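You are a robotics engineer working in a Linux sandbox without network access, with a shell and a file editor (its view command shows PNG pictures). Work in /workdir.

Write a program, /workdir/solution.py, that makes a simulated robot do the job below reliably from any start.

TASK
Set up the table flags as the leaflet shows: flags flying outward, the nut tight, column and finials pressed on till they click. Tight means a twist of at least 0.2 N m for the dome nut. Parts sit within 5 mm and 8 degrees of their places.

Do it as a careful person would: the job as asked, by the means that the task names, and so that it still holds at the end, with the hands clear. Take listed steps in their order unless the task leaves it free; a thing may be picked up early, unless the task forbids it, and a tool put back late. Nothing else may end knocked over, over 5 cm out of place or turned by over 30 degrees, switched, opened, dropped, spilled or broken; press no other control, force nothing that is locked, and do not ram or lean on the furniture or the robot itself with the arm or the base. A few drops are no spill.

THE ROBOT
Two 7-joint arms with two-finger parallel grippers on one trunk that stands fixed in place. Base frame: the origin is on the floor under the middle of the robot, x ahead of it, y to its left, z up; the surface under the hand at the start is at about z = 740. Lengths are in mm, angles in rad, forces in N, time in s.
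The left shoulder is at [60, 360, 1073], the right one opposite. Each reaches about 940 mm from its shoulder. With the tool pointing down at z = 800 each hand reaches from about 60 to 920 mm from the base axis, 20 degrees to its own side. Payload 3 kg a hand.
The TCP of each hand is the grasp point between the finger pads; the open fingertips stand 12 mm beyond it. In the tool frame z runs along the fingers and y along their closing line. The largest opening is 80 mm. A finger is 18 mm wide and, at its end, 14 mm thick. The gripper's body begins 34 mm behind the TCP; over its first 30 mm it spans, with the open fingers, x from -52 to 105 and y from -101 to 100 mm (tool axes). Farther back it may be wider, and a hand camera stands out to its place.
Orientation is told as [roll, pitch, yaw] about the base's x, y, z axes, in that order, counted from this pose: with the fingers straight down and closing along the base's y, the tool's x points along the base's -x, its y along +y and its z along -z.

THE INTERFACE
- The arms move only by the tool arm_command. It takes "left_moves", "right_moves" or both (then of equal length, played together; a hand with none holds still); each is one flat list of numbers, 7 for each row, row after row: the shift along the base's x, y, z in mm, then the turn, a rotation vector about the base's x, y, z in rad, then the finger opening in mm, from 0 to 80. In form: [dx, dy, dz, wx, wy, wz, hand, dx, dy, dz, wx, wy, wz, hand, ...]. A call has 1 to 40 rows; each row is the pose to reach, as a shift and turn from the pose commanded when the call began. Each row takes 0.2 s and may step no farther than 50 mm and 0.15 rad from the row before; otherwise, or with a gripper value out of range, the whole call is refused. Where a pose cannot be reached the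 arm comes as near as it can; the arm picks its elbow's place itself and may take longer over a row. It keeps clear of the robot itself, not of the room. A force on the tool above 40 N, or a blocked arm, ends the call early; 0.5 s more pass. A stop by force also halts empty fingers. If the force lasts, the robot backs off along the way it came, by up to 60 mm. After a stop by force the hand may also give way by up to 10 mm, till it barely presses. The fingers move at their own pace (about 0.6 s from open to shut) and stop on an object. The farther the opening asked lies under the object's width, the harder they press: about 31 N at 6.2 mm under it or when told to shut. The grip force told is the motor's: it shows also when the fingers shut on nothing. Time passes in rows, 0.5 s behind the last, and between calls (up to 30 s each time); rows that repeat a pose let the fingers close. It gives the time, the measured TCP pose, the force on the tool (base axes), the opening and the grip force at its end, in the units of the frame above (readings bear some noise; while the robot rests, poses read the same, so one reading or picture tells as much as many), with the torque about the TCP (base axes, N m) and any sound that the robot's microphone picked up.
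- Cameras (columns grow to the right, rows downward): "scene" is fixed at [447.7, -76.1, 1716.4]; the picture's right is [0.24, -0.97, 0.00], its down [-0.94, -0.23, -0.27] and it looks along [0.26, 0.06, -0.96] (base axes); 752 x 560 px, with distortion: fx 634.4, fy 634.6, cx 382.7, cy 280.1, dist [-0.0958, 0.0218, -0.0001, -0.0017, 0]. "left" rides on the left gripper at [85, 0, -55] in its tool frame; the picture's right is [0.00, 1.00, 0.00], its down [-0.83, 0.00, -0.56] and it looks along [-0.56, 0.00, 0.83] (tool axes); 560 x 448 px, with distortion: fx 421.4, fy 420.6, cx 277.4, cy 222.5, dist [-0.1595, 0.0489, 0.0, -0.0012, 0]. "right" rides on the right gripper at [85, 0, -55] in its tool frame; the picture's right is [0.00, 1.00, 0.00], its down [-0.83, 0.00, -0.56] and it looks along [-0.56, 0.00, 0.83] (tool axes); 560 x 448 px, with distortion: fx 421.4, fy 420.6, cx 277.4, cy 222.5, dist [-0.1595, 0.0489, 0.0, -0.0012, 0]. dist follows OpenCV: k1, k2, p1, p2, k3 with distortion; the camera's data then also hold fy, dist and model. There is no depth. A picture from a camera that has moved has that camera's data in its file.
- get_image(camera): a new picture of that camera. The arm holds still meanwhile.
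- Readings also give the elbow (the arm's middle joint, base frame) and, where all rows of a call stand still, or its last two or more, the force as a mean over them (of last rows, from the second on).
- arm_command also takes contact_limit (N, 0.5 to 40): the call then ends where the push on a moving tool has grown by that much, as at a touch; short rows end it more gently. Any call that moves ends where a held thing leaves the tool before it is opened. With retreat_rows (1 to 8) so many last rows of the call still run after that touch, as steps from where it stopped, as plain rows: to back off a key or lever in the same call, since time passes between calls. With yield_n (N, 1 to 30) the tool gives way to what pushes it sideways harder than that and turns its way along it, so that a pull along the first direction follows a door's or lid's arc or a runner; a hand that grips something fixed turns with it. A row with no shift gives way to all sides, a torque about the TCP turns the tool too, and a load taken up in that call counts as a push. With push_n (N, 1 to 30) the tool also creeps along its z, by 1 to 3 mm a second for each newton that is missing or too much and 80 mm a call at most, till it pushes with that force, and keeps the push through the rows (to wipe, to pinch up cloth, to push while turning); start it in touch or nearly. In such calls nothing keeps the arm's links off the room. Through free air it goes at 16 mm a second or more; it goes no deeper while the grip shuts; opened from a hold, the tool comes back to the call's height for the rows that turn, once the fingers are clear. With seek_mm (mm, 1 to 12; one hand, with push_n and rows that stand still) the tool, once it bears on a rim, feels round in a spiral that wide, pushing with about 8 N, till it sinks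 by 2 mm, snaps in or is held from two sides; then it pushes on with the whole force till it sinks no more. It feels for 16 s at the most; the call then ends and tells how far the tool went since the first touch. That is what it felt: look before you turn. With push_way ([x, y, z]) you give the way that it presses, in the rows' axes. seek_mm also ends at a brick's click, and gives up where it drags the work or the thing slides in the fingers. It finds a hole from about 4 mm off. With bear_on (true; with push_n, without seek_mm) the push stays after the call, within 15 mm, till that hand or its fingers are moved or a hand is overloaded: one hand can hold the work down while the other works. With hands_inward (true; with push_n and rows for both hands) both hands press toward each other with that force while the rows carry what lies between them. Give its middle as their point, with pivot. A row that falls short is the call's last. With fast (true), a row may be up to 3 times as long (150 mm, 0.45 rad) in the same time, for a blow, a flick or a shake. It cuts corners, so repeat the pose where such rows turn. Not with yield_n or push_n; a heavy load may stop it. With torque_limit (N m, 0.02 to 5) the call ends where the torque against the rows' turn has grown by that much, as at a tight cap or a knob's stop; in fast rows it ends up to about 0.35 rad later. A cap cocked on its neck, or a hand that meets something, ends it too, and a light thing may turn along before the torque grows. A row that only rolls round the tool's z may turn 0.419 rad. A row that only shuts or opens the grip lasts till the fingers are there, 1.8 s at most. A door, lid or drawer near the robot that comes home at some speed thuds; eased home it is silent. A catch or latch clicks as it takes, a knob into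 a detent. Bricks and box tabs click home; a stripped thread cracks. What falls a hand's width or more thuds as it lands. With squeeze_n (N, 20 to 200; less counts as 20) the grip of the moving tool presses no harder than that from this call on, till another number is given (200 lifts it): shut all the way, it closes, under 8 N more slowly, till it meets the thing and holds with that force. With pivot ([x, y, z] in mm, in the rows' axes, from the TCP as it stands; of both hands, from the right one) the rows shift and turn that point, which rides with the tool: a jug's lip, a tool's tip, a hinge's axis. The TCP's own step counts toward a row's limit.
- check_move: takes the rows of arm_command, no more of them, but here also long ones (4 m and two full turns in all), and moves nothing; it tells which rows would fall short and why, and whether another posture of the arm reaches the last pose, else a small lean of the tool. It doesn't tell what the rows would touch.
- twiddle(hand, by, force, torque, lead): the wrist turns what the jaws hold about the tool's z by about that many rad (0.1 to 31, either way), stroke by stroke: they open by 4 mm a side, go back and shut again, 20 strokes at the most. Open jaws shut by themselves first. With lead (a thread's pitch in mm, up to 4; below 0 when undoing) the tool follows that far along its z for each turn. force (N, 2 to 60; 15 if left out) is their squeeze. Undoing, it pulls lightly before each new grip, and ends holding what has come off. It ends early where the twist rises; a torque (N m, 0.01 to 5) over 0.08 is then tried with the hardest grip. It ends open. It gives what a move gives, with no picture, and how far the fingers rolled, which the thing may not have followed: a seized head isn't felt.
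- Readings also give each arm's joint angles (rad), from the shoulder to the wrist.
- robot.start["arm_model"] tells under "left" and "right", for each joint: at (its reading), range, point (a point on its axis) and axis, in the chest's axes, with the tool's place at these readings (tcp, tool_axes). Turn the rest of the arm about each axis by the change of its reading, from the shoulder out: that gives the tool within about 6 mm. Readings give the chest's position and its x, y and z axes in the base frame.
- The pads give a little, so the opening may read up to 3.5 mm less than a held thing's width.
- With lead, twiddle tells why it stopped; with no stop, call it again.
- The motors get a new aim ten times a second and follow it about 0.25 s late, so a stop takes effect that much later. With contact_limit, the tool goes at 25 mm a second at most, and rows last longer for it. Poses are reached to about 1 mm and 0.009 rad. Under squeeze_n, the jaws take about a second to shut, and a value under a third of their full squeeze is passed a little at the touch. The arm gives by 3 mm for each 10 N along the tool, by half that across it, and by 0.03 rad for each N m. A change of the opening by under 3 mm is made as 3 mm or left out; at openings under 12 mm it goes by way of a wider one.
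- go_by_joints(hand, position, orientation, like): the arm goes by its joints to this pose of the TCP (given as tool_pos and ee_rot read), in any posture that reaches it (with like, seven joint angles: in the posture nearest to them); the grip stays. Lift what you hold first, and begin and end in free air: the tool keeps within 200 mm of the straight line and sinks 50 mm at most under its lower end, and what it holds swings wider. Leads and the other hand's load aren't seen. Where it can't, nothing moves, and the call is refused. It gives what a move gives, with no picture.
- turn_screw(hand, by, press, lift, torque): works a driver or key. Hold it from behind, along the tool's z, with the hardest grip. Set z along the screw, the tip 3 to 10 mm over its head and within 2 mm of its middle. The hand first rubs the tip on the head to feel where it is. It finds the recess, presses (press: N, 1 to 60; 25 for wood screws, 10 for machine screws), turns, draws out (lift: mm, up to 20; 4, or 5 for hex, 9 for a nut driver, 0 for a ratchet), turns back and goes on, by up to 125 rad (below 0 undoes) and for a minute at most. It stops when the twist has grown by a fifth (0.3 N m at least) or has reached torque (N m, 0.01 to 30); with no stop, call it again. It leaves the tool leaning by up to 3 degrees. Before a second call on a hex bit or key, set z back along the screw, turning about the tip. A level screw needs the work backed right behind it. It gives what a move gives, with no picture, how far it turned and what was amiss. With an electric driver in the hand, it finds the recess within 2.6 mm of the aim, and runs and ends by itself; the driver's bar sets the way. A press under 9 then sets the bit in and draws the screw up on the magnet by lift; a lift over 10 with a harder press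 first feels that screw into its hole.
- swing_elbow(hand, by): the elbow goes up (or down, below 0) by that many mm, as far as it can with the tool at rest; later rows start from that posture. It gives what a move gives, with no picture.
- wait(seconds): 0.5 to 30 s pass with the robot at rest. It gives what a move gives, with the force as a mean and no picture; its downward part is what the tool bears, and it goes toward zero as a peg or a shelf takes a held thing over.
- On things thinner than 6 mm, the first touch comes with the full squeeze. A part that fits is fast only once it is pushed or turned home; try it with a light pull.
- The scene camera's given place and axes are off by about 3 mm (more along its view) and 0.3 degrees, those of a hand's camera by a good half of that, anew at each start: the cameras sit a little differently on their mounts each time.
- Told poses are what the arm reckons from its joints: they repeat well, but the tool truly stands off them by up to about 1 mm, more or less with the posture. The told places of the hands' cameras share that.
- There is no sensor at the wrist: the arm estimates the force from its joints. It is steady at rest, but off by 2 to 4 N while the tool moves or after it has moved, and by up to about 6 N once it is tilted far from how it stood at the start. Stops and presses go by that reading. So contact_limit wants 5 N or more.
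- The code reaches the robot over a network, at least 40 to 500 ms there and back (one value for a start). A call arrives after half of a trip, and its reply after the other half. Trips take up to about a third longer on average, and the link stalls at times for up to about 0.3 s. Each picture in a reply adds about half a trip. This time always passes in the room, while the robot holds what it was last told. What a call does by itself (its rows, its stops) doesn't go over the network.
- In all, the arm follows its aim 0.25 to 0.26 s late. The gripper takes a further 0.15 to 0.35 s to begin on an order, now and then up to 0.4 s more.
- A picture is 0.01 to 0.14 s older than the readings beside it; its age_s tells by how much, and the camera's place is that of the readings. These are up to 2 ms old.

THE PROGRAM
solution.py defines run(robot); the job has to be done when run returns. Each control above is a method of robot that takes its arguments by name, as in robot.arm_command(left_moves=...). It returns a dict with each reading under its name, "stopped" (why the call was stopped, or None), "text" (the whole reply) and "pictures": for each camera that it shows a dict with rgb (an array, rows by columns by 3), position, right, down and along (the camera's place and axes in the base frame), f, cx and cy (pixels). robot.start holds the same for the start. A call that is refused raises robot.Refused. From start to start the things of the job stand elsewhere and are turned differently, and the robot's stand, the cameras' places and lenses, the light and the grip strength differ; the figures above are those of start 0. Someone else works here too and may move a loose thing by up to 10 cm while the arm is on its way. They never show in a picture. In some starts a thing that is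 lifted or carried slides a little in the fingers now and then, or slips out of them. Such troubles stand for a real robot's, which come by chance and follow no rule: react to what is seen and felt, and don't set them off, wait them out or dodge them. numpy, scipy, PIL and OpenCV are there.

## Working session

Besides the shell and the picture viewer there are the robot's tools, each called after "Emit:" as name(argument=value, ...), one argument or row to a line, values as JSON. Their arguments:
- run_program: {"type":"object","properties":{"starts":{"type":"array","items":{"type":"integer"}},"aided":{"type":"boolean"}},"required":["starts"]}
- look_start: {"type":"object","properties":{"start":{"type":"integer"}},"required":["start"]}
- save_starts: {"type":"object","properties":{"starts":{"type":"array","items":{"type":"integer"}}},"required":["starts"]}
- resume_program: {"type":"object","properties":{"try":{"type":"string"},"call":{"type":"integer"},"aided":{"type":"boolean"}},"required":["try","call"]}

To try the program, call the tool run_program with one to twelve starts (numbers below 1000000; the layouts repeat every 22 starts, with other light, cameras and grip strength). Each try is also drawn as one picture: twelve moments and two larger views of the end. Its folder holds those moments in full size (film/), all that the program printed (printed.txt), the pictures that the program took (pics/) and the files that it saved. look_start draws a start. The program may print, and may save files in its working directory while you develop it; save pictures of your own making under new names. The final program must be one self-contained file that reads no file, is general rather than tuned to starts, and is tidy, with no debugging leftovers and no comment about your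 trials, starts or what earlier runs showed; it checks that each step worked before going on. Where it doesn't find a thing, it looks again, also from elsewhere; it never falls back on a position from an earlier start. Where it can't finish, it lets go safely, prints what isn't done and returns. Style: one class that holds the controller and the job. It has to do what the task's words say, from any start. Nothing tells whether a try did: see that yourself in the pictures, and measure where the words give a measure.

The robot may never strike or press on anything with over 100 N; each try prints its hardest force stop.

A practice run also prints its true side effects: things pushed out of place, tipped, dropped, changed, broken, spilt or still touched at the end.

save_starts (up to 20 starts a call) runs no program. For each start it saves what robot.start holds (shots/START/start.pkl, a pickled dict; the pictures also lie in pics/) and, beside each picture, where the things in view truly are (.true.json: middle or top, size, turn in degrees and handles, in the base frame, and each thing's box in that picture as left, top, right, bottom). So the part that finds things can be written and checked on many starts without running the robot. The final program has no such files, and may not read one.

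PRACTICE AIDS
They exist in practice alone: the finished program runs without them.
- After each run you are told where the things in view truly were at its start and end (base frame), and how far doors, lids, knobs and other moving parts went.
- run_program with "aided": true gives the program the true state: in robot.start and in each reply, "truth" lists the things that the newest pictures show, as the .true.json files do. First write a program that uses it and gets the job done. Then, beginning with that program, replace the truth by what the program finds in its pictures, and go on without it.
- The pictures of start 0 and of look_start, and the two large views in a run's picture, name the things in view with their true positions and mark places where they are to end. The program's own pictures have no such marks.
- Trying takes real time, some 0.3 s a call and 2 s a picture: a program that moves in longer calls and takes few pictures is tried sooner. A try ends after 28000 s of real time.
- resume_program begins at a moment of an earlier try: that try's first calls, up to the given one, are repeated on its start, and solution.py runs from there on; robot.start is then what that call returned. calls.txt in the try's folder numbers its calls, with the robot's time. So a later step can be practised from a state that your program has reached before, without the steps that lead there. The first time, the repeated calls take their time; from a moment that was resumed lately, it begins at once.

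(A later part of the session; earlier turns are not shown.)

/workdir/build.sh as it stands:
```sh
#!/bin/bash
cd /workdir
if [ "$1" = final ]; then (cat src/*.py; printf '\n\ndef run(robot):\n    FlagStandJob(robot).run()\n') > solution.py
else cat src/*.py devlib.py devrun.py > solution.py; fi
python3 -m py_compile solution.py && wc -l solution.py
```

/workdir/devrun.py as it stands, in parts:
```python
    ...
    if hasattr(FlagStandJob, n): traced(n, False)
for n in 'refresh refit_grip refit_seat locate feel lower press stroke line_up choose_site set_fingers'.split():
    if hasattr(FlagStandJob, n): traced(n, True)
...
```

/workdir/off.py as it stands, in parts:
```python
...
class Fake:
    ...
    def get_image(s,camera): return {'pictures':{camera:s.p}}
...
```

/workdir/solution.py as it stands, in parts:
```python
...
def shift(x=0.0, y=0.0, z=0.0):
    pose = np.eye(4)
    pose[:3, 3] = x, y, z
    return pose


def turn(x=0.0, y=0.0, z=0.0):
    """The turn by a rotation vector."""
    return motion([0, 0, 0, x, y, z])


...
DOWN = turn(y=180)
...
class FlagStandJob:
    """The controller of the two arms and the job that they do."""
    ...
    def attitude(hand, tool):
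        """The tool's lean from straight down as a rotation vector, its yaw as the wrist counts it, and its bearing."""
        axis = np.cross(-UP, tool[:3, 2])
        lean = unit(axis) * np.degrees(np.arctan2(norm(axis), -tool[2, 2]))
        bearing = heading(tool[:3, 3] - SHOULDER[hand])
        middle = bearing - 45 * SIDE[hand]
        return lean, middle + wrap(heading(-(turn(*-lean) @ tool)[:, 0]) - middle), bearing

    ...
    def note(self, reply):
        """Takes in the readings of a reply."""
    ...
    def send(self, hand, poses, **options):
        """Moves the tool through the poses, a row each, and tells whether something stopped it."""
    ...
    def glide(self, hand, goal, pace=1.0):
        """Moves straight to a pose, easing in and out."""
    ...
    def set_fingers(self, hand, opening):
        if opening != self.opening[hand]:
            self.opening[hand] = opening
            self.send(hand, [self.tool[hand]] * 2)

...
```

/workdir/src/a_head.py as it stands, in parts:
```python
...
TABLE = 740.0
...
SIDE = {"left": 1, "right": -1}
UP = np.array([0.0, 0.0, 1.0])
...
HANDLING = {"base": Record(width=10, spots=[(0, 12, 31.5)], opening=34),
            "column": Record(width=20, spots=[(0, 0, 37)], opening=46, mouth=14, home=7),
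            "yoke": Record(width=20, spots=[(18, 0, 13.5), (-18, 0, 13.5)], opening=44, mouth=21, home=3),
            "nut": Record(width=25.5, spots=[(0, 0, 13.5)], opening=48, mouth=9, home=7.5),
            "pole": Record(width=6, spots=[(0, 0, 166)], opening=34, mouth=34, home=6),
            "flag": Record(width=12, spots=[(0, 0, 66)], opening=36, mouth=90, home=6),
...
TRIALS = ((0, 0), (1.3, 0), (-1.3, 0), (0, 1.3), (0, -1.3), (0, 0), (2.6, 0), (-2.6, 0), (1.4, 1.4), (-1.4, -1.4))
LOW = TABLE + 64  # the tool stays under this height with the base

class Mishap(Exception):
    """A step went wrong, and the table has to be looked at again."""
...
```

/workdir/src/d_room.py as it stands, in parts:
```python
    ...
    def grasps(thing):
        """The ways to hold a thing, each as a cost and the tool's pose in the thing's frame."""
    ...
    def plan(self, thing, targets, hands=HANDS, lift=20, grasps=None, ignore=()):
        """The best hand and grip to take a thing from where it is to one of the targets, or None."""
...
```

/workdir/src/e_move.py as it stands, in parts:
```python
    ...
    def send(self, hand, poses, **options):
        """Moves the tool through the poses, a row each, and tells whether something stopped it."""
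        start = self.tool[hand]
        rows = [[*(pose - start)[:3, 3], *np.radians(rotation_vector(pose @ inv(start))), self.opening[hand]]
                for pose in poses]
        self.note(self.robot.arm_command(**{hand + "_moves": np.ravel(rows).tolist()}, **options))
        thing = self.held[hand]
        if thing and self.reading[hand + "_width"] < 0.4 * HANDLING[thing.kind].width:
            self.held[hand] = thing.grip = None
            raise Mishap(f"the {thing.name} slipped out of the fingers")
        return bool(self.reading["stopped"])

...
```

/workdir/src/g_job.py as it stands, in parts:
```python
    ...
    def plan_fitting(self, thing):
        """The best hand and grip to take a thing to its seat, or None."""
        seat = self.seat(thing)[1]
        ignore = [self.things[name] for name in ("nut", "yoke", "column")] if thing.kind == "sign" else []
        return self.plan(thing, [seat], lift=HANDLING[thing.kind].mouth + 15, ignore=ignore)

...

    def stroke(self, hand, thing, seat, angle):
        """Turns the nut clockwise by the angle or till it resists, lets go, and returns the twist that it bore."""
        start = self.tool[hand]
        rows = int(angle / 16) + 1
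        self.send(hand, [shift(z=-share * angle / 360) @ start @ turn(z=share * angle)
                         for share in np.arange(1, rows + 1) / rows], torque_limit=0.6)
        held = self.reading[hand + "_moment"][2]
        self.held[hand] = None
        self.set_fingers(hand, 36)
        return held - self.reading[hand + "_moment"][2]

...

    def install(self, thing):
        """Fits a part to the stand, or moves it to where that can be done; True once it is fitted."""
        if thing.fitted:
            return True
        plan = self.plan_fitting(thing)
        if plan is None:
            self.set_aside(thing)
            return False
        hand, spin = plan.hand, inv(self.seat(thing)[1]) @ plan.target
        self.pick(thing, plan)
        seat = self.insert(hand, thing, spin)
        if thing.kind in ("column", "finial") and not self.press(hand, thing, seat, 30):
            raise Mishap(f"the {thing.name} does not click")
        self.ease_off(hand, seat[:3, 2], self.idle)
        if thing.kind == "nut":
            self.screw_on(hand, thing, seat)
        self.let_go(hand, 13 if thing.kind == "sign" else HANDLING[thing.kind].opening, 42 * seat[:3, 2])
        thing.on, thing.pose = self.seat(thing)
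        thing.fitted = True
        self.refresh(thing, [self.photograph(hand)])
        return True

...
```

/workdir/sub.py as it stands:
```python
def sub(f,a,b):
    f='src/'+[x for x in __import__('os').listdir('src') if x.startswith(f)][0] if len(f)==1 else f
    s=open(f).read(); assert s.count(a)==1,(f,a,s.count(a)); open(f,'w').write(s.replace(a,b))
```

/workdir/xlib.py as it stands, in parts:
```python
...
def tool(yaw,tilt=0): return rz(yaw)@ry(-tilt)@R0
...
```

```bash
cd /workdir && grep -v "locate" runs/017_start6/log.txt | cut -c1-200 | awk '/install\(nut/{f=1} f' | head -90
```

```text
[92 p21 t185] install(nut)
[92 p21 t185] pick(nut, plan(left,3.8,tilt 0))
    [92 p21 t185] set_fingers(left, 48) -> None  [-1.7, 1.1, -2.8] -0.06 48.6 0.0 [742.1  42.2 857.6]
    [96 p22 t192] refresh(nut, [rec]) -> True  nut s=0.33 err [-0.1 -0.4  0. ] -0.4
    [96 p22 t192] feel(left, [593.9 185.6 775.5]/150, 10, 4) -> False  [0.6, 0.6, 0.5] 0.15 48.6 0.0 [593.6 185.  775.7]
    [98 p23 t194] refresh(nut, [rec,rec]) -> True  nut s=0.34 err [-0.1 -0.5  0. ] -0.0
    [98 p23 t194] feel(left, [593.9 185.5 753.5]/150, 10, 4) -> False  [-1.6, 1.5, 1.4] 0.2 48.6 0.0 [593.7 185.8 753.2]
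    [99 p23 t196] set_fingers(left, 0) -> None  [-1.5, -0.1, 0.5] 0.09 25.0 41.7 [593.9 185.5 753.3]
    [100 p23 t198] feel(left, [593.9 185.5 765.3]/150, 20, 3) -> False  [-0.7, -0.3, -1.8] -0.02 25.0 41.5 [593.7 186.3 765.3]
[101 p23 t199] insert(left, nut, [0. 0. 0.]/-0)
    [107 p25 t209] refit_grip(left, nut, [rec,rec]) -> False  nut s=0.36 err [0.4 0.8 0.3] 0.1 [-2.2, 2.0, 0.9] 0.07 25.0 41.8 [758.5  24.5 851. ]
    [107 p25 t209] refresh(base, [rec,rec]) -> True  base s=0.61 err [-0.4 -0.4 -0. ] 0.4
    [101 p23 t199] line_up(left, nut, [0. 0. 0.]/-0) -> [742.6  24.7 815. ]/-90 1.4s [-2.2, 2.0, 0.9] 0.07 25.0 41.8 [758.5  24.5 851. ]
   ! 111 ["stopped in row 8 (left hand): the force on the tool changed by as much as was asked; the commanded pose now lies on the row's line, as far along as the tool got"]
    [110 p25 t214] feel(left, [742.6  24.3 831.7]/90, 7, 1) -> True  [-1.6, 2.4, 1.2] 0.24 25.0 41.6 [742.5  24.9 834.3]
    [107 p25 t209] lower(left, nut, [742.6  24.7 815. ]/-90) -> 6.59  [-1.6, 2.4, 1.2] 0.24 25.0 41.6 [742.5  24.9 834.3]
[111 p25 t216] screw_on(left, nut, [742.6  24.7 815. ]/-90)
    [112 p25 t218] set_fingers(left, 36) -> None  [-0.8, -0.2, 0.8] 0.13 35.8 0.1 [742.7  24.8 834. ]
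    [111 p25 t216] stroke(left, nut, [742.6  24.7 815. ]/-90, 121.71) -> 0.00  [-0.8, -0.2, 0.8] 0.13 35.8 0.1 [742.7  24.8 834. ]
    [115 p25 t233] set_fingers(left, 0) -> None  [-4.0, 1.1, 1.6] 0.03 24.6 42.0 [742.4  24.6 834.9]
    [117 p25 t239] set_fingers(left, 36) -> None  [-1.6, -0.3, 0.3] 0.09 35.5 0.0 [742.7  24.8 833.9]
    [116 p25 t234] stroke(left, nut, [742.6  24.7 815. ]/-90, 280.14) -> -0.03  [-1.6, -0.3, 0.3] 0.09 35.5 0.0 [742.7  24.8 833.9]
    [120 p25 t254] set_fingers(left, 0) -> None  [-4.6, 0.8, -0.8] 0.06 25.0 42.4 [742.7  24.1 834.3]
    [122 p25 t260] set_fingers(left, 36) -> None  [-0.9, -0.2, -0.1] 0.16 35.8 0.1 [743.5  24.8 833.7]
    [121 p25 t256] stroke(left, nut, [742.6  24.7 815. ]/-90, 280.54) -> -0.02  [-0.9, -0.2, -0.1] 0.16 35.8 0.1 [743.5  24.8 833.7]
    [125 p25 t275] set_fingers(left, 0) -> None  [-4.0, -0.2, 0.6] 0.1 25.0 41.8 [743.3  24.8 834.8]
    [127 p25 t280] set_fingers(left, 36) -> None  [0.0, 1.6, -0.6] 0.08 35.8 0.0 [743.6  24.8 833.9]
    [126 p25 t276] stroke(left, nut, [742.6  24.7 815. ]/-90, 280.20) -> -0.05  [0.0, 1.6, -0.6] 0.08 35.8 0.0 [743.6  24.8 833.9]
    [130 p25 t295] set_fingers(left, 0) -> None  [-3.8, 1.6, 0.9] 0.05 24.6 42.2 [743.3  24.3 834.5]
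    [132 p25 t301] set_fingers(left, 36) -> None  [-0.4, 0.7, 0.3] 0.18 36.5 0.1 [744.3  24.7 833.9]
    [131 p25 t297] stroke(left, nut, [742.6  24.7 815. ]/-90, 279.85) -> -0.03  [-0.4, 0.7, 0.3] 0.18 36.5 0.1 [744.3  24.7 833.9]
    [135 p25 t316] set_fingers(left, 0) -> None  [-2.0, 0.9, -0.2] 0.01 25.0 42.0 [743.9  25.1 834.9]
    [137 p25 t322] set_fingers(left, 36) -> None  [-1.1, -0.4, 0.4] 0.16 35.8 0.0 [743.6  24.9 834.5]
    [136 p25 t317] stroke(left, nut, [742.6  24.7 815. ]/-90, 279.74) -> 0.00  [-1.1, -0.4, 0.4] 0.16 35.8 0.0 [743.6  24.9 834.5]
    [140 p25 t337] set_fingers(left, 0) -> None  [-5.3, 1.1, -0.2] 0.11 25.0 41.3 [744.1  24.6 834.3]
    [142 p25 t342] set_fingers(left, 36) -> None  [0.6, -2.0, 0.6] 0.21 35.8 0.0 [744.2  24.6 833.6]
    [141 p25 t338] stroke(left, nut, [742.6  24.7 815. ]/-90, 280.54) -> 0.04  [0.6, -2.0, 0.6] 0.21 35.8 0.0 [744.2  24.6 833.6]
    [145 p25 t358] set_fingers(left, 0) -> None  [-6.0, 2.0, 0.8] 0.06 24.3 42.4 [744.5  24.4 834.3]
    [147 p25 t363] set_fingers(left, 36) -> None  [-0.7, 0.0, 0.3] 0.1 36.2 0.0 [745.2  24.2 833.8]
    [146 p25 t359] stroke(left, nut, [742.6  24.7 815. ]/-90, 280.02) -> -0.01  [-0.7, 0.0, 0.3] 0.1 36.2 0.0 [745.2  24.2 833.8]
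    [150 p25 t378] set_fingers(left, 0) -> None  [-4.8, 1.4, -1.4] 0.16 24.6 41.9 [744.8  24.3 835.1]
    [152 p25 t386] set_fingers(left, 36) -> None  [-2.8, -0.1, 0.8] 0.05 36.5 0.1 [745.2  24.5 834.3]
    [151 p25 t379] stroke(left, nut, [742.6  24.7 815. ]/-90, 279.97) -> 0.38  [-2.8, -0.1, 0.8] 0.05 36.5 0.1 [745.2  24.5 834.3]
    [155 p25 t401] set_fingers(left, 0) -> None  [-2.1, 1.6, 0.0] 0.05 24.3 42.1 [745.6  25.3 834.6]
    [157 p25 t409] set_fingers(left, 36) -> None  [-1.2, 0.9, 0.6] 0.11 35.8 0.0 [745.7  25.1 834.4]
    [156 p25 t402] stroke(left, nut, [742.6  24.7 815. ]/-90, 279.85) -> 0.11  [-1.2, 0.9, 0.6] 0.11 35.8 0.0 [745.7  25.1 834.4]
    [160 p25 t424] set_fingers(left, 0) -> None  [-0.8, 0.4, 1.2] 0.21 24.6 41.9 [746.5  24.5 834.5]
    [162 p25 t432] set_fingers(left, 36) -> None  [-2.1, -0.5, -0.2] 0.07 35.8 0.0 [746.2  24.3 834.5]
    [161 p25 t425] stroke(left, nut, [742.6  24.7 815. ]/-90, 280.20) -> 0.26  [-2.1, -0.5, -0.2] 0.07 35.8 0.0 [746.2  24.3 834.5]
    [165 p25 t447] set_fingers(left, 0) -> None  [-4.7, 1.9, -0.4] 0.14 24.3 42.2 [746.   24.7 834.5]
    [167 p25 t455] set_fingers(left, 36) -> None  [-2.0, 0.4, 0.8] 0.16 35.8 0.1 [746.7  24.8 833.9]
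    [166 p25 t448] stroke(left, nut, [742.6  24.7 815. ]/-90, 280.14) -> 0.29  [-2.0, 0.4, 0.8] 0.16 35.8 0.1 [746.7  24.8 833.9]
    [170 p25 t470] set_fingers(left, 0) -> None  [-0.5, 0.6, 0.6] 0.07 24.3 41.5 [747.8  25.  835.1]
    [172 p25 t478] set_fingers(left, 36) -> None  [-1.4, -1.0, -0.4] 0.13 35.8 0.1 [747.5  25.3 834.4]
    [171 p25 t471] stroke(left, nut, [742.6  24.7 815. ]/-90, 279.97) -> 0.16  [-1.4, -1.0, -0.4] 0.13 35.8 0.1 [747.5  25.3 834.4]
    [175 p25 t493] set_fingers(left, 0) -> None  [-1.3, 0.6, -0.1] 0.17 24.6 41.5 [747.9  25.5 835.5]
    [177 p25 t502] set_fingers(left, 36) -> None  [-2.6, 0.3, -0.5] 0.06 35.8 0.0 [747.2  25.4 834.9]
    [176 p25 t494] stroke(left, nut, [742.6  24.7 815. ]/-90, 279.68) -> 0.31  [-2.6, 0.3, -0.5] 0.06 35.8 0.0 [747.2  25.4 834.9]
    [180 p25 t516] set_fingers(left, 0) -> None  [-2.8, 1.6, 0.5] 0.11 24.3 42.5 [747.5  25.1 835.3]
    [182 p25 t525] set_fingers(left, 36) -> None  [-0.4, -0.2, -0.5] 0.07 35.8 0.2 [747.9  25.1 834.5]
    [181 p25 t518] stroke(left, nut, [742.6  24.7 815. ]/-90, 279.85) -> 0.11  [-0.4, -0.2, -0.5] 0.07 35.8 0.2 [747.9  25.1 834.5]
    [185 p25 t540] set_fingers(left, 0) -> None  [-1.6, 0.5, 0.7] 0.05 24.6 41.8 [749.7  25.9 835.8]
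   ! 187 ['stopped in row 16 (left hand): the held thing left the tool; the commanded pose is now the measured one']
[187 p25 t548] survey()
[187 p25 t548] sweep()
    [189 p25 t558] set_fingers(left, 80) -> None  [-0.9, -0.8, -1.7] -0.01 80.0 0.1 [ 510.2  299.8 1089.6]
    [192 p26 t562] set_fingers(left, 80) -> None  [-2.0, 1.8, 1.7] -0.01 80.0 0.0 [ 509.6   69.9 1090.5]
    [195 p27 t573] set_fingers(left, 80) -> None  [-0.9, -1.0, 0.7] 0.25 80.0 0.0 [ 790.3   70.  1088.9]
    [197 p28 t575] set_fingers(left, 80) -> None  [-1.6, -1.7, -0.5] 0.13 80.0 0.1 [ 790.2  269.9 1090.6]
    [201 p29 t588] set_fingers(right, 80) -> None  [0.5, -0.5, -0.2] -0.04 80.0 0.0 [ 510.3 -299.7 1090.1]
    [203 p30 t591] set_fingers(right, 80) -> None  [0.6, -1.4, -1.3] 0.09 80.0 0.0 [ 510.   -70.  1089.9]
    [206 p31 t602] set_fingers(right, 80) -> None  [0.2, -1.9, -0.7] 0.0 80.0 0.1 [ 790.3  -70.6 1089.9]
    [208 p32 t604] set_fingers(right, 80) -> None  [-2.0, 2.2, 1.2] -0.09 80.0 0.1 [ 789.8 -270.2 1090. ]
    [209 p33 t604] refresh(leaflet, [rec,rec]) -> True 
    [209 p33 t604] refresh(base, [rec,rec]) -> False  base s=0.02 err [-38.4 -19.4  -0. ] 132.4
    [209 p33 t604] refresh(left flag, [rec,rec]) -> True  left flag s=0.71 err [-0.5  0.2 -0.1] -0.2
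    [209 p33 t604] refresh(right flag, [rec,rec]) -> True  right flag s=0.63 err [-1.3 -0.7  1.1] 0.5
    [209 p33 t604] refresh(left holder, [rec,rec]) -> True 
    [209 p33 t604] refresh(right holder, [rec,rec]) -> True  right holder s=0.55 err [-1.4  0.3  0.3] 0.3
    [209 p33 t604] refresh(left pole, [rec,rec]) -> True  left pole s=0.43 err [ 0.1 -0.7 -0.1] -0.2
    [209 p33 t604] refresh(right pole, [rec,rec]) -> True  right pole s=0.38 err [-0.4 -0.2 -0.1] 0.2
    [209 p33 t604] refresh(sign, [rec,rec]) -> True  sign s=0.64 err [-0.6  0.1 -0. ] -0.9
    [209 p33 t604] refresh(left finial, [rec,rec]) -> True  left finial s=0.49 err [-0.7 -0.3  0.3] -0.4
    [209 p33 t604] refresh(right finial, [rec,rec]) -> True  right finial s=0.51 err [-0.3 -0.2  0.3] -0.1
    [209 p33 t604] refresh(nut, [rec,rec]) -> True  nut s=0.18 err [-5.8 -2.6  7.1] -0.3
[209 p33 t604] install(nut)
[209 p33 t604] pick(nut, plan(left,6.0,tilt 10))
    [211 p33 t625] set_fingers(left, 48) -> None  [-1.4, -1.9, -1.0] 0.12 48.0 0.0 [ 379.7  359.8 1089.4]
    [214 p34 t631] refresh(nut, [rec]) -> True  nut s=0.20 err [-6.2  3.6  7.1] 0.5
    [214 p34 t631] feel(left, [750.4  41.3 858.6]/146, 10, 4) -> False  [-0.1, 1.1, 1.1] 0.21 48.0 0.1 [750.8  41.5 859. ]
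```

View /workdir/runs/017_start6/film.png

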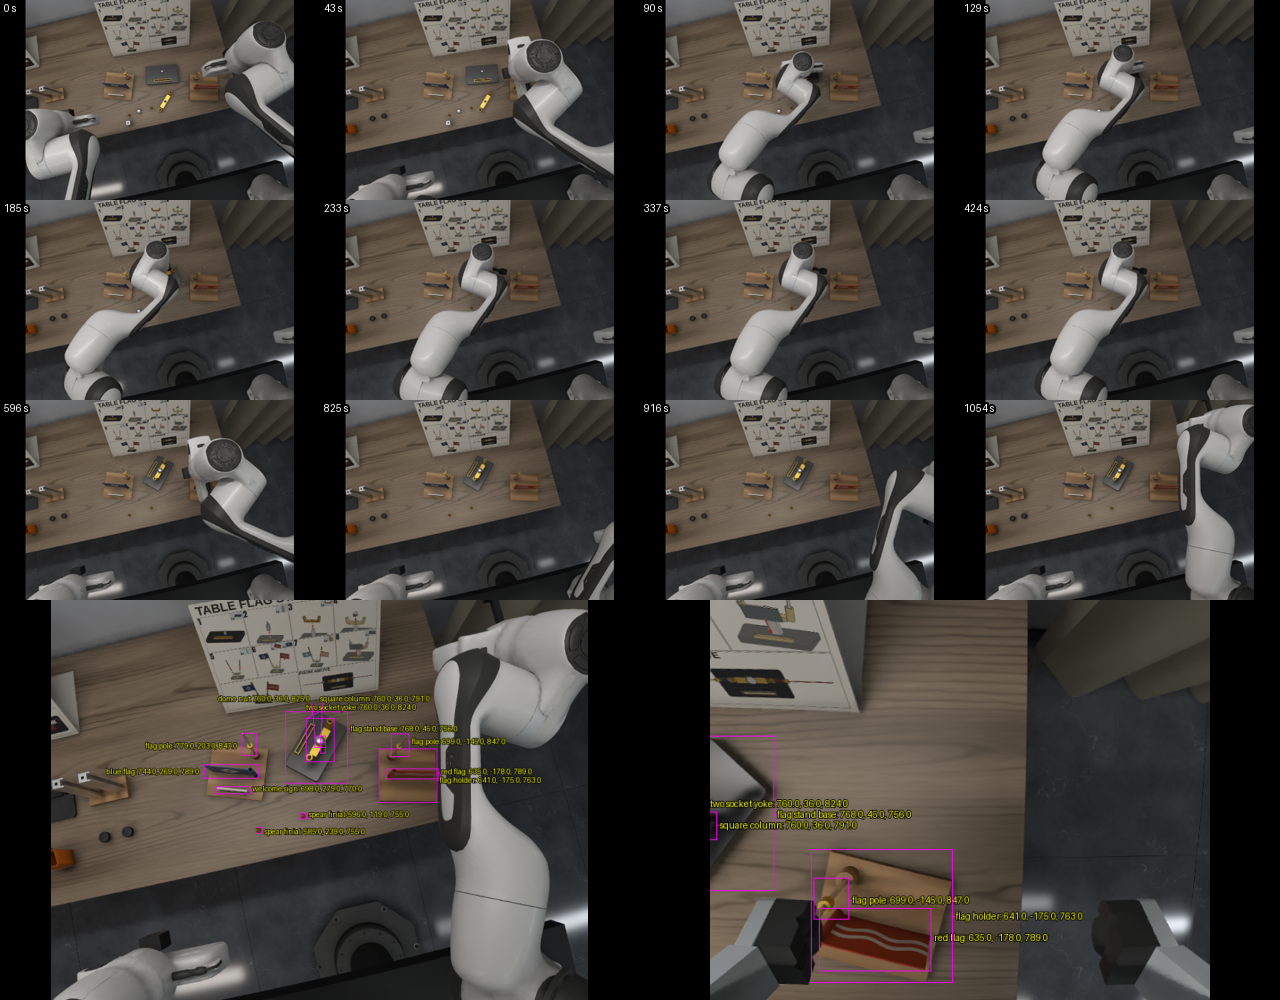

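```bash
cd /workdir && cat > x1.py <<'E'

np.set_printoptions(precision=2, suppress=True, linewidth=200)
def run(robot):
    j = FlagStandJob(robot); h='left'; j.opening[h]=0
    place = np.array([742.6,24.7,834.3]); bearing=j.attitude(h,j.tool[h])[2]
    first_yaw,last_yaw=bearing-45+140,bearing-45-140
    def mz():
        j.note(robot.wait(seconds=1.0)); return j.reading['left_moment'][2]
    print('noise',[mz() for _ in range(6)])
    total=0
    for i,(lim,step) in enumerate([(.6,16),(.15,16),(.15,8),(.2,16),(.2,22),(.25,22),(.25,16),(.25,16),(.25,16),(.25,16),(.25,16)]):
        stops=0
        while True:
            y0=j.attitude(h,j.tool[h])[1]; angle=y0-last_yaw
            if angle<5: break
            rows=int(angle/step)+1; s=j.tool[h]; m0=j.reading['left_moment'][2]
            st=j.send(h,[shift(z=-k*angle/360)@s@turn(z=k*angle) for k in np.arange(1,rows+1)/rows],torque_limit=lim)
            y1=j.attitude(h,j.tool[h])[1]; total+=y0-y1
            print(i,lim,step,'turned',round(y0-y1),'total',round(total),st,m0,j.reading['left_moment'][2],mz(),j.reading['left_force'],j.tool[h][:3,3])
            stops+=1
            if stops>2: break
        if total>2150 and stops>2: break
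        j.set_fingers(h,36); print('  open',mz())
        j.glide(h,shift(*place-[0,0,min(6,total/360)])@turn(z=first_yaw)@DOWN); j.set_fingers(h,0); print('  shut',mz())
    j.set_fingers(h,36); print('  open',mz())
    j.glide(h,shift(*place-[0,0,min(6,total/360)])@turn(z=first_yaw-60)@DOWN); j.set_fingers(h,0); print('  shut',mz())
    for i in range(24):
        j.send(h,[j.tool[h]@turn(z=3)]); print(round(j.attitude(h,j.tool[h])[1],1),j.reading['left_moment'][2],mz(),j.reading['left_width'],j.reading['left_force'])
    j.set_fingers(h,36); print('  open',mz())
    j.glide(h,shift(z=60)@j.tool[h])
E
cat src/*.py x1.py > solution.py
```

```text
(no output)
```

Emit:
resume_program(
  try="017_start6",
  call=111,
)

```text
start 6: the program ran to its end; ended at 518 s after 134 calls; force stops 0; side effects: none; picture: runs/018_start6/film.png
truly, at the start (base frame, mm): flag stand base middle [756.0, 25.0, 756.0], turned -98.0 degrees; two socket yoke middle [613.0, 41.0, 760.0], turned -44.0 degrees; flag pole middle [779.0, 203.0, 847.0], turned -108.0 degrees; blue flag middle [744.0, 269.0, 789.0], turned 72.0 degrees; flag pole middle [699.0, -145.0, 847.0], turned -104.0 degrees; red flag middle [635.0, -178.0, 789.0], turned -104.0 degrees; welcome sign middle [698.0, 279.0, 770.0], turned -108.0 degrees; square column middle [545.0, 246.0, 773.0], turned 83.0 degrees; dome nut middle [594.0, 186.0, 750.0], turned -64.0 degrees; spear finial middle [596.0, 119.0, 755.0], turned 41.0 degrees; spear finial middle [585.0, 239.0, 755.0], turned -171.0 degrees; flag holder middle [641.0, -175.0, 763.0], turned -104.0 degrees; grooved post middle [775.0, 581.0, 834.0], turned -90.0 degrees; thumb nut middle [655.0, 580.0, 748.0], turned 180.0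 degrees; flag holder middle [747.0, 263.0, 763.0], turned -108.0 degrees; grooved post middle [775.0, 646.0, 834.0], turned -90.0 degrees
truly, at the end (base frame, mm): flag stand base middle [731.0, 33.0, 756.0], turned -125.0 degrees; two socket yoke middle [741.0, 27.0, 824.0], turned -121.0 degrees; flag pole middle [779.0, 203.0, 847.0], turned -108.0 degrees; blue flag middle [744.0, 269.0, 789.0], turned 72.0 degrees; flag pole middle [699.0, -145.0, 847.0], turned -104.0 degrees; red flag middle [635.0, -178.0, 789.0], turned -104.0 degrees; welcome sign middle [698.0, 279.0, 770.0], turned -108.0 degrees; square column middle [741.0, 27.0, 791.0], turned 55.0 degrees; dome nut middle [741.0, 27.0, 825.0], turned 165.0 degrees; spear finial middle [596.0, 119.0, 755.0], turned 41.0 degrees; spear finial middle [585.0, 239.0, 755.0], turned -171.0 degrees; leaflet middle [998.0, 48.0, 873.0], turned -93.0 degrees; flag holder middle [641.0, -175.0, 763.0], turned -104.0 degrees; flag holder middle [747.0, 263.0, 763.0], turned -108.0 degrees
noise [0.24, 0.23, 0.25, 0.23, 0.23, 0.23]
0 0.6 16 turned 121 total 121 False 0.23 0.11 0.09 [-2.0, 0.0, -0.9] [742.6  24.7 834.4]
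  open 0.08
  shut 0.09
1 0.15 16 turned 280 total 402 False 0.09 0.12 0.09 [-2.3, -0.3, -1.2] [743.   24.8 832.7]
  open 0.11
  shut 0.03
2 0.15 8 turned 62 total 463 True 0.03 0.16 0.15 [-1.2, 0.3, -0.5] [742.   24.6 833.6]
2 0.15 8 turned 219 total 682 False 0.15 0.2 0.15 [3.3, -1.2, -1.4] [743.   24.5 832.9]
  open 0.18
  shut 0.06
3 0.2 16 turned 280 total 962 False 0.06 0.19 0.19 [-0.2, -0.8, 0.9] [741.4  25.2 831.7]
  open 0.21
  shut 0.24
4 0.2 22 turned 280 total 1242 False 0.24 0.0 0.0 [-2.1, 0.8, -0.4] [742.4  24.7 830.5]
  open 0.11
  shut 0.04
5 0.25 22 turned 279 total 1522 False 0.04 0.06 0.06 [-1.2, -0.3, 0.2] [742.9  24.6 829.5]
  open 0.08
  shut 0.08
6 0.25 16 turned 280 total 1802 False 0.08 0.15 0.12 [-0.3, -0.1, -0.6] [742.2  24.9 829.5]
  open 0.14
  shut 0.15
7 0.25 16 turned 280 total 2082 False 0.15 0.07 0.02 [-1.6, 1.9, -1.8] [742.5  24.7 828.2]
  open -0.07
  shut 0.15
8 0.25 16 turned 104 total 2186 True 0.15 0.04 0.08 [-1.6, 0.5, 0.2] [742.1  24.2 827.7]
8 0.25 16 turned 7 total 2193 True 0.08 0.03 0.07 [-1.3, 2.0, 1.3] [742.1  24.3 827.7]
8 0.25 16 turned 3 total 2196 True 0.07 0.13 0.16 [-2.2, 1.1, 0.7] [742.   24.1 827.7]
  open 0.14
  shut 0.11
6.2 0.45 0.35 24.6 [-1.7, -0.3, 0.6]
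3.3 0.56 0.36 24.6 [-1.6, 0.5, 1.0]
0.3 0.43 0.32 25.0 [-1.8, -0.9, 0.1]
-3.0 0.37 0.31 25.0 [0.9, -0.9, 0.3]
-6.0 0.23 0.26 25.0 [-3.0, -1.0, 0.7]
-9.1 0.34 0.11 25.0 [-2.3, -1.2, 1.1]
-12.0 0.34 0.19 25.0 [0.7, -0.7, 0.8]
-15.1 0.21 0.11 25.0 [-0.4, -1.4, -0.4]
-18.5 0.22 0.13 24.6 [0.7, 0.0, -0.1]
-21.3 0.12 0.11 24.6 [-1.3, 0.6, -0.8]
-24.1 0.15 0.08 24.6 [-2.4, 0.7, -1.6]
-27.0 0.22 0.09 24.6 [-2.1, 0.3, 0.8]
-30.0 0.17 0.11 24.6 [-3.2, 0.8, 1.3]
-33.1 0.2 0.2 24.6 [-3.3, 0.8, -0.6]
-36.3 0.11 0.17 24.6 [-2.6, -0.2, -0.8]
-38.8 0.13 0.12 24.6 [-2.4, 0.3, -1.6]
-42.3 0.16 0.28 24.6 [-1.5, 1.3, 0.7]
-45.2 0.16 0.14 24.6 [-0.2, -1.0, -1.1]
-47.9 0.23 0.22 24.6 [-2.2, -3.1, -1.4]
-51.2 0.16 0.14 24.6 [-2.6, 0.2, -0.9]
-54.1 0.12 0.09 24.6 [-1.0, 0.1, -2.2]
-57.2 0.11 0.11 24.6 [-3.1, 1.4, -3.2]
-60.3 0.35 0.11 24.6 [-2.4, 0.5, 2.8]
-62.9 0.27 0.11 24.6 [-3.1, 2.2, 2.7]
  open 0.06
```

```bash
cd /workdir && grep -n "pick(base" -A9 runs/017_start6/log.txt | cut -c1-170; grep -n "torque_limit" runs/018_start6/calls.txt | cut -c1-60 | tail -5; tail -3 runs/018_start6/calls.txt | cut -c1-200; cat > x1.py <<'E'

np.set_printoptions(precision=2, suppress=True, linewidth=200)
def run(robot):
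    j = FlagStandJob(robot); h='left'; j.opening[h]=0
    place = np.array([742.4,24.5,829.3]); bearing=j.attitude(h,j.tool[h])[2]
    first_yaw,last_yaw=bearing-45+140,bearing-45-140
    def tr():
        t=robot.get_image(camera='left')['truth']; d={x['name']:x for x in t}
        return [(n[-4:],d[n]['yaw'],d[n]['centre']) for n in ('flag stand base','dome nut') if n in d]
    print(tr())
    for lim,step,angle,press in [(.25,4,130,0),(.25,3,24,0),(.3,3,24,0),(.35,3,24,0),(.4,3,24,0),(.5,3,24,0),(.3,3,24,3),(.4,3,24,3),(.5,3,24,3),(.6,3,24,3),(.2,3,-24,0),(.3,3,-24,0),(.4,3,-24,0)]:
        y0=j.attitude(h,j.tool[h])[1]
        if press: j.send(h,[shift(z=-press)@j.tool[h]])
        rows=int(abs(angle)/step); s=j.tool[h]; m0=j.reading['left_moment'][2]
        st=j.send(h,[s@turn(z=k*angle) for k in np.arange(1,rows+1)/rows],torque_limit=lim)
        y1=j.attitude(h,j.tool[h])[1]
        print(lim,step,press,'turned',round(y0-y1),st,m0,j.reading['left_moment'][2],j.reading['left_force'],j.tool[h][:3,3],tr())
        j.set_fingers(h,36); j.glide(h,shift(*place)@turn(z=40)@DOWN); j.glide(h,shift(*place)@turn(z=30)@DOWN); j.set_fingers(h,0)
    j.set_fingers(h,36)
    j.glide(h,shift(z=60)@j.tool[h])
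E
cat src/*.py x1.py > solution.py
```

```text
30:[21 p8 t51] pick(base, plan(left,5.3,tilt 10))
31-    [23 p8 t83] set_fingers(left, 34) -> None  [-0.7, 0.8, 0.5] 0.09 33.6 0.0 [ 379.5  359.1 1090.7]
32-    [26 p9 t90] refresh(base, [rec]) -> True  base s=0.41 err [ 0.   0.1 -0. ] -0.2
33-    [26 p9 t90] feel(left, [763.3  24.1 794.6]/172, 10, 4) -> False  [0.1, 1.0, 1.5] 0.26 33.6 0.0 [762.7  23.4 795.2]
34-    [28 p10 t92] refresh(base, [rec,rec]) -> True  base s=0.38 err [ 0.1  0.  -0. ] -0.2
35-    [28 p10 t92] feel(left, [767.1  23.4 773. ]/172, 10, 4) -> False  [-0.5, -0.3, 1.5] 0.28 33.6 0.0 [767.5  24.  773. ]
36-    [29 p10 t94] set_fingers(left, 0) -> None  [-0.3, -1.6, 0.1] 0.59 9.9 41.7 [767.5  23.9 772.6]
37-    [30 p10 t96] feel(left, [767.5  23.9 781.6]/172, 20, 3) -> False  [-1.1, 1.0, -6.2] -0.07 9.9 42.3 [767.   23.9 780.9]
38-[31 p10 t97] put_down(left, base, [730.   24.2 740. ]/-90, 804.00)
39-    [32 p10 t99] feel(left, [741.4  24.2 769.1]/180, 10, 1.50) -> False  [1.5, -0.7, -1.5] 0.27 9.9 42.1 [741.9  24.5 772.4]
243 514.8 s arm_command
244 516.3 s wait
245 517.9 s arm_command
```

Emit:
resume_program(
  try="018_start6",
  call=183,
  aided=true,
)

```text
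start 6: the program ran to its end; ended at 555 s after 85 calls; force stops 0; side effects: none; picture: runs/019_start6/film.png
truly, at the start (base frame, mm): flag stand base middle [756.0, 25.0, 756.0], turned -98.0 degrees; two socket yoke middle [613.0, 41.0, 760.0], turned -44.0 degrees; flag pole middle [779.0, 203.0, 847.0], turned -108.0 degrees; blue flag middle [744.0, 269.0, 789.0], turned 72.0 degrees; flag pole middle [699.0, -145.0, 847.0], turned -104.0 degrees; red flag middle [635.0, -178.0, 789.0], turned -104.0 degrees; welcome sign middle [698.0, 279.0, 770.0], turned -108.0 degrees; square column middle [545.0, 246.0, 773.0], turned 83.0 degrees; dome nut middle [594.0, 186.0, 750.0], turned -64.0 degrees; spear finial middle [596.0, 119.0, 755.0], turned 41.0 degrees; spear finial middle [585.0, 239.0, 755.0], turned -171.0 degrees; flag holder middle [641.0, -175.0, 763.0], turned -104.0 degrees; grooved post middle [775.0, 581.0, 834.0], turned -90.0 degrees; thumb nut middle [655.0, 580.0, 748.0], turned 180.0 degrees; flag holder middle [747.0, 263.0, 763.0], turned -108.0 degrees; grooved post middle [775.0, 646.0, 834.0], turned -90.0 degrees
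truly, at the end (base frame, mm): flag stand base middle [730.0, 25.0, 756.0], turned -95.0 degrees; two socket yoke middle [741.0, 24.0, 824.0], turned -91.0 degrees; flag pole middle [779.0, 203.0, 847.0], turned -108.0 degrees; blue flag middle [744.0, 269.0, 789.0], turned 72.0 degrees; flag pole middle [699.0, -145.0, 847.0], turned -104.0 degrees; red flag middle [635.0, -178.0, 789.0], turned -104.0 degrees; welcome sign middle [698.0, 279.0, 770.0], turned -108.0 degrees; square column middle [741.0, 24.0, 791.0], turned 85.0 degrees; dome nut middle [741.0, 24.0, 825.0], turned -153.0 degrees; spear finial middle [596.0, 119.0, 755.0], turned 41.0 degrees; leaflet middle [998.0, 48.0, 873.0], turned -93.0 degrees; flag holder middle [641.0, -175.0, 763.0], turned -104.0 degrees; flag holder middle [747.0, 263.0, 763.0], turned -108.0 degrees
[('base', -91.0, [730.0, 25.0, 756.0]), (' nut', -46.0, [742.0, 25.0, 825.0])]
0.25 4 0 turned 117 True 0.15 -0.05 [-3.4, 1.0, 1.3] [742.1  24.3 827.8] [('base', -94.0, [730.0, 25.0, 756.0]), (' nut', -151.0, [742.0, 25.0, 825.0])]
0.25 3 0 turned 1 True 0.11 -0.12 [-1.3, 0.1, -0.1] [742.3  24.3 829.1] [('base', -94.0, [730.0, 25.0, 756.0]), (' nut', -151.0, [742.0, 24.0, 825.0])]
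0.3 3 0 turned 2 True 0.01 -0.1 [-2.6, 0.5, 0.1] [742.3  24.3 829.6] [('base', -94.0, [730.0, 25.0, 756.0]), (' nut', -151.0, [742.0, 24.0, 825.0])]
0.35 3 0 turned 19 True 0.12 -0.06 [-0.4, 0.8, -0.1] [742.9  24.3 829.1] [('base', -94.0, [730.0, 25.0, 756.0]), (' nut', -152.0, [742.0, 24.0, 825.0])]
0.4 3 0 turned 20 True 0.07 -0.07 [-1.0, -0.1, -0.7] [742.7  24.6 829.1] [('base', -94.0, [730.0, 25.0, 756.0]), (' nut', -153.0, [742.0, 24.0, 825.0])]
0.5 3 0 turned 23 False 0.11 0.37 [-0.9, -1.3, -0.2] [741.7  24.5 829.8] [('base', -95.0, [729.0, 25.0, 756.0]), (' nut', -155.0, [741.0, 24.0, 825.0])]
0.3 3 3 turned 1 True 0.08 -0.16 [-0.9, 1.1, -0.3] [742.5  25.1 829.7] [('base', -95.0, [729.0, 25.0, 756.0]), (' nut', -155.0, [741.0, 24.0, 825.0])]
0.4 3 3 turned 21 True 0.1 0.02 [-1.1, 0.1, 0.6] [743.   24.6 828.5] [('base', -95.0, [729.0, 25.0, 756.0]), (' nut', -155.0, [741.0, 24.0, 825.0])]
0.5 3 3 turned 23 False 0.04 0.48 [-0.3, -0.8, 2.2] [743.   24.2 828.9] [('base', -95.0, [729.0, 25.0, 756.0]), (' nut', -156.0, [741.0, 24.0, 825.0])]
0.6 3 3 turned 24 False 0.03 0.45 [-2.1, -0.1, 3.3] [742.5  23.9 828.9] [('base', -95.0, [729.0, 25.0, 756.0]), (' nut', -156.0, [741.0, 24.0, 825.0])]
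0.2 3 0 turned -9 True 0.03 0.38 [-0.4, -0.4, -1.1] [742.1  24.1 829.4] [('base', -95.0, [730.0, 25.0, 756.0]), (' nut', -156.0, [742.0, 24.0, 825.0])]
0.3 3 0 turned -11 True 0.11 0.17 [-1.2, -0.8, -0.6] [742.6  25.  829.2] [('base', -95.0, [729.0, 25.0, 756.0]), (' nut', -156.0, [741.0, 24.0, 825.0])]
0.4 3 0 turned -12 True 0.11 0.23 [-1.9, -0.8, 0.8] [742.1  24.2 829.4] [('base', -95.0, [729.0, 25.0, 756.0]), (' nut', -153.0, [741.0, 24.0, 825.0])]
```

```bash
cd /workdir && python3 - <<'E'
from sub import sub
s=open('src/g_job.py').read()
a=s.index('    def stroke('); b=s.index('    def install(')
s=s[:a]+'''    def roll(self, hand, angle, step=22, sink=0, **options):
        """Turns the upright tool clockwise as it sinks, and returns how far it came and whether it was stopped."""
        start, rows = self.tool[hand], int(abs(angle) / step) + 1
        stopped = self.send(hand, [shift(z=-share * sink) @ start @ turn(z=share * angle)
                                   for share in np.arange(1, rows + 1) / rows], **options)
        return self.attitude(hand, start)[1] - self.attitude(hand, self.tool[hand])[1], stopped

    def screw_on(self, hand):
        """Runs the nut in the fingers down its thread, stroke by stroke, till it has thrice borne the twist."""
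        top = self.tool[hand][:3, 3]
        middle = self.attitude(hand, self.tool[hand])[2] - 45 * SIDE[hand]
        turned, stops = 0, 0
        while stops < 3:
            if turned > THREAD + 400:
                raise Mishap("the nut does not get tight")
            room = self.attitude(hand, self.tool[hand])[1] - (middle - 138)
            if stops or room < 30:
                self.set_fingers(hand, 36)
                back = 20 if stops and room < 240 else 276 - room
                self.roll(hand, -back)
                self.glide(hand, shift(*top - min(turned, THREAD) / 360 * UP) @ turn(z=middle - 138 + room + back) @ DOWN)
                self.set_fingers(hand, 0)
                room += back
            slack = THREAD - 100 - turned
            angle, step = (min(room, slack), 22) if slack > 20 and not stops else (min(room, 60), 3)
            angle, stopped = self.roll(hand, angle, step, angle / 360, torque_limit=TWIST)
            turned, stops = turned + angle, (stops + 1) * stopped
        if turned < THREAD - 500:
            raise Mishap("the nut jams on its thread")

'''+s[b:]
open('src/g_job.py','w').write(s)
sub('g','''            self.screw_on(hand, thing, seat)
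''','''            self.held[hand] = thing.grip = None
            self.screw_on(hand)
''')
sub('g','''        return self.plan(thing, [seat], lift=HANDLING[thing.kind].mouth + 15, ignore=ignore)''',
'''        grasps = self.grasps(thing)[:1] if thing.kind == "nut" else None
        return self.plan(thing, [seat], lift=HANDLING[thing.kind].mouth + 15, grasps=grasps, ignore=ignore)''')
sub('a','''LOW = TABLE + 64''','''THREAD, TWIST = 2190, 0.3  # the nut's turn from the top of its thread down, and the N m that it is tightened with
LOW = TABLE + 64''')
s=open('devrun.py').read().replace('press stroke line_up','press roll line_up'); open('devrun.py','w').write(s)
E
./build.sh
```

```text
1288 solution.py
```

Emit:
run_program(
  starts=[6],
  aided=true,
)

```text
start 6: the program crashed; ended at 510 s after 274 calls; force stops 0; side effects: flag tip1 is still touched; picture: runs/020_start6/film.png
truly, at the start (base frame, mm): flag stand base middle [756.0, 25.0, 756.0], turned -98.0 degrees; two socket yoke middle [613.0, 41.0, 760.0], turned -44.0 degrees; flag pole middle [779.0, 203.0, 847.0], turned -108.0 degrees; blue flag middle [744.0, 269.0, 789.0], turned 72.0 degrees; flag pole middle [699.0, -145.0, 847.0], turned -104.0 degrees; red flag middle [635.0, -178.0, 789.0], turned -104.0 degrees; welcome sign middle [698.0, 279.0, 770.0], turned -108.0 degrees; square column middle [545.0, 246.0, 773.0], turned 83.0 degrees; dome nut middle [594.0, 186.0, 750.0], turned -64.0 degrees; spear finial middle [596.0, 119.0, 755.0], turned 41.0 degrees; spear finial middle [585.0, 239.0, 755.0], turned -171.0 degrees; flag holder middle [641.0, -175.0, 763.0], turned -104.0 degrees; grooved post middle [775.0, 581.0, 834.0], turned -90.0 degrees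; thumb nut middle [655.0, 580.0, 748.0], turned 180.0 degrees; flag holder middle [747.0, 263.0, 763.0], turned -108.0 degrees; grooved post middle [775.0, 646.0, 834.0], turned -90.0 degrees
truly, at the end (base frame, mm): flag stand base middle [729.0, 25.0, 756.0], turned -90.0 degrees; two socket yoke middle [741.0, 25.0, 824.0], turned -87.0 degrees; flag pole middle [737.0, 90.0, 902.0], turned -103.0 degrees; blue flag middle [737.0, 152.0, 930.0], turned 90.0 degrees; flag pole middle [745.0, -41.0, 902.0], turned -103.0 degrees; red flag middle [746.0, -103.0, 930.0], turned -90.0 degrees; welcome sign middle [698.0, 279.0, 770.0], turned -108.0 degrees; square column middle [741.0, 25.0, 791.0], turned 90.0 degrees; dome nut middle [741.0, 25.0, 825.0], turned -143.0 degrees; spear finial middle [749.0, 125.0, 1022.0], turned 140.0 degrees; flag holder middle [747.0, 263.0, 763.0], turned -108.0 degrees; leaflet middle [998.0, 48.0, 873.0], turned -93.0 degrees; flag holder middle [641.0, -175.0, 763.0], turned -104.0 degrees
the left pole is not where it was
Traceback (most recent call last):
  File "solution.py", line 1285, in run
    try: job.run()
         ~~~~~~~^^
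  File "solution.py", line 1197, in run
    if step():
       ~~~~^^
  File "solution.py", line 1272, in g
    t = time.process_time(); r = f(self, *a, **k); t = time.process_time() - t
                                 ~^^^^^^^^^^^^^^^
  File "solution.py", line 1175, in install
    seat = self.insert(hand, thing, spin)
  File "solution.py", line 1272, in g
    t = time.process_time(); r = f(self, *a, **k); t = time.process_time() - t
                                 ~^^^^^^^^^^^^^^^
  File "solution.py", line 1125, in insert
    seat = self.line_up(hand, thing, spin)
  File "solution.py", line 1272, in g
    t = time.process_time(); r = f(self, *a, **k); t = time.process_time() - t
                                 ~^^^^^^^^^^^^^^^
  File "solution.py", line 1095, in line_up
    raise Mishap(f"the {support.name} is not where it was")
<run_path>.Mishap: the left pole is not where it was
```

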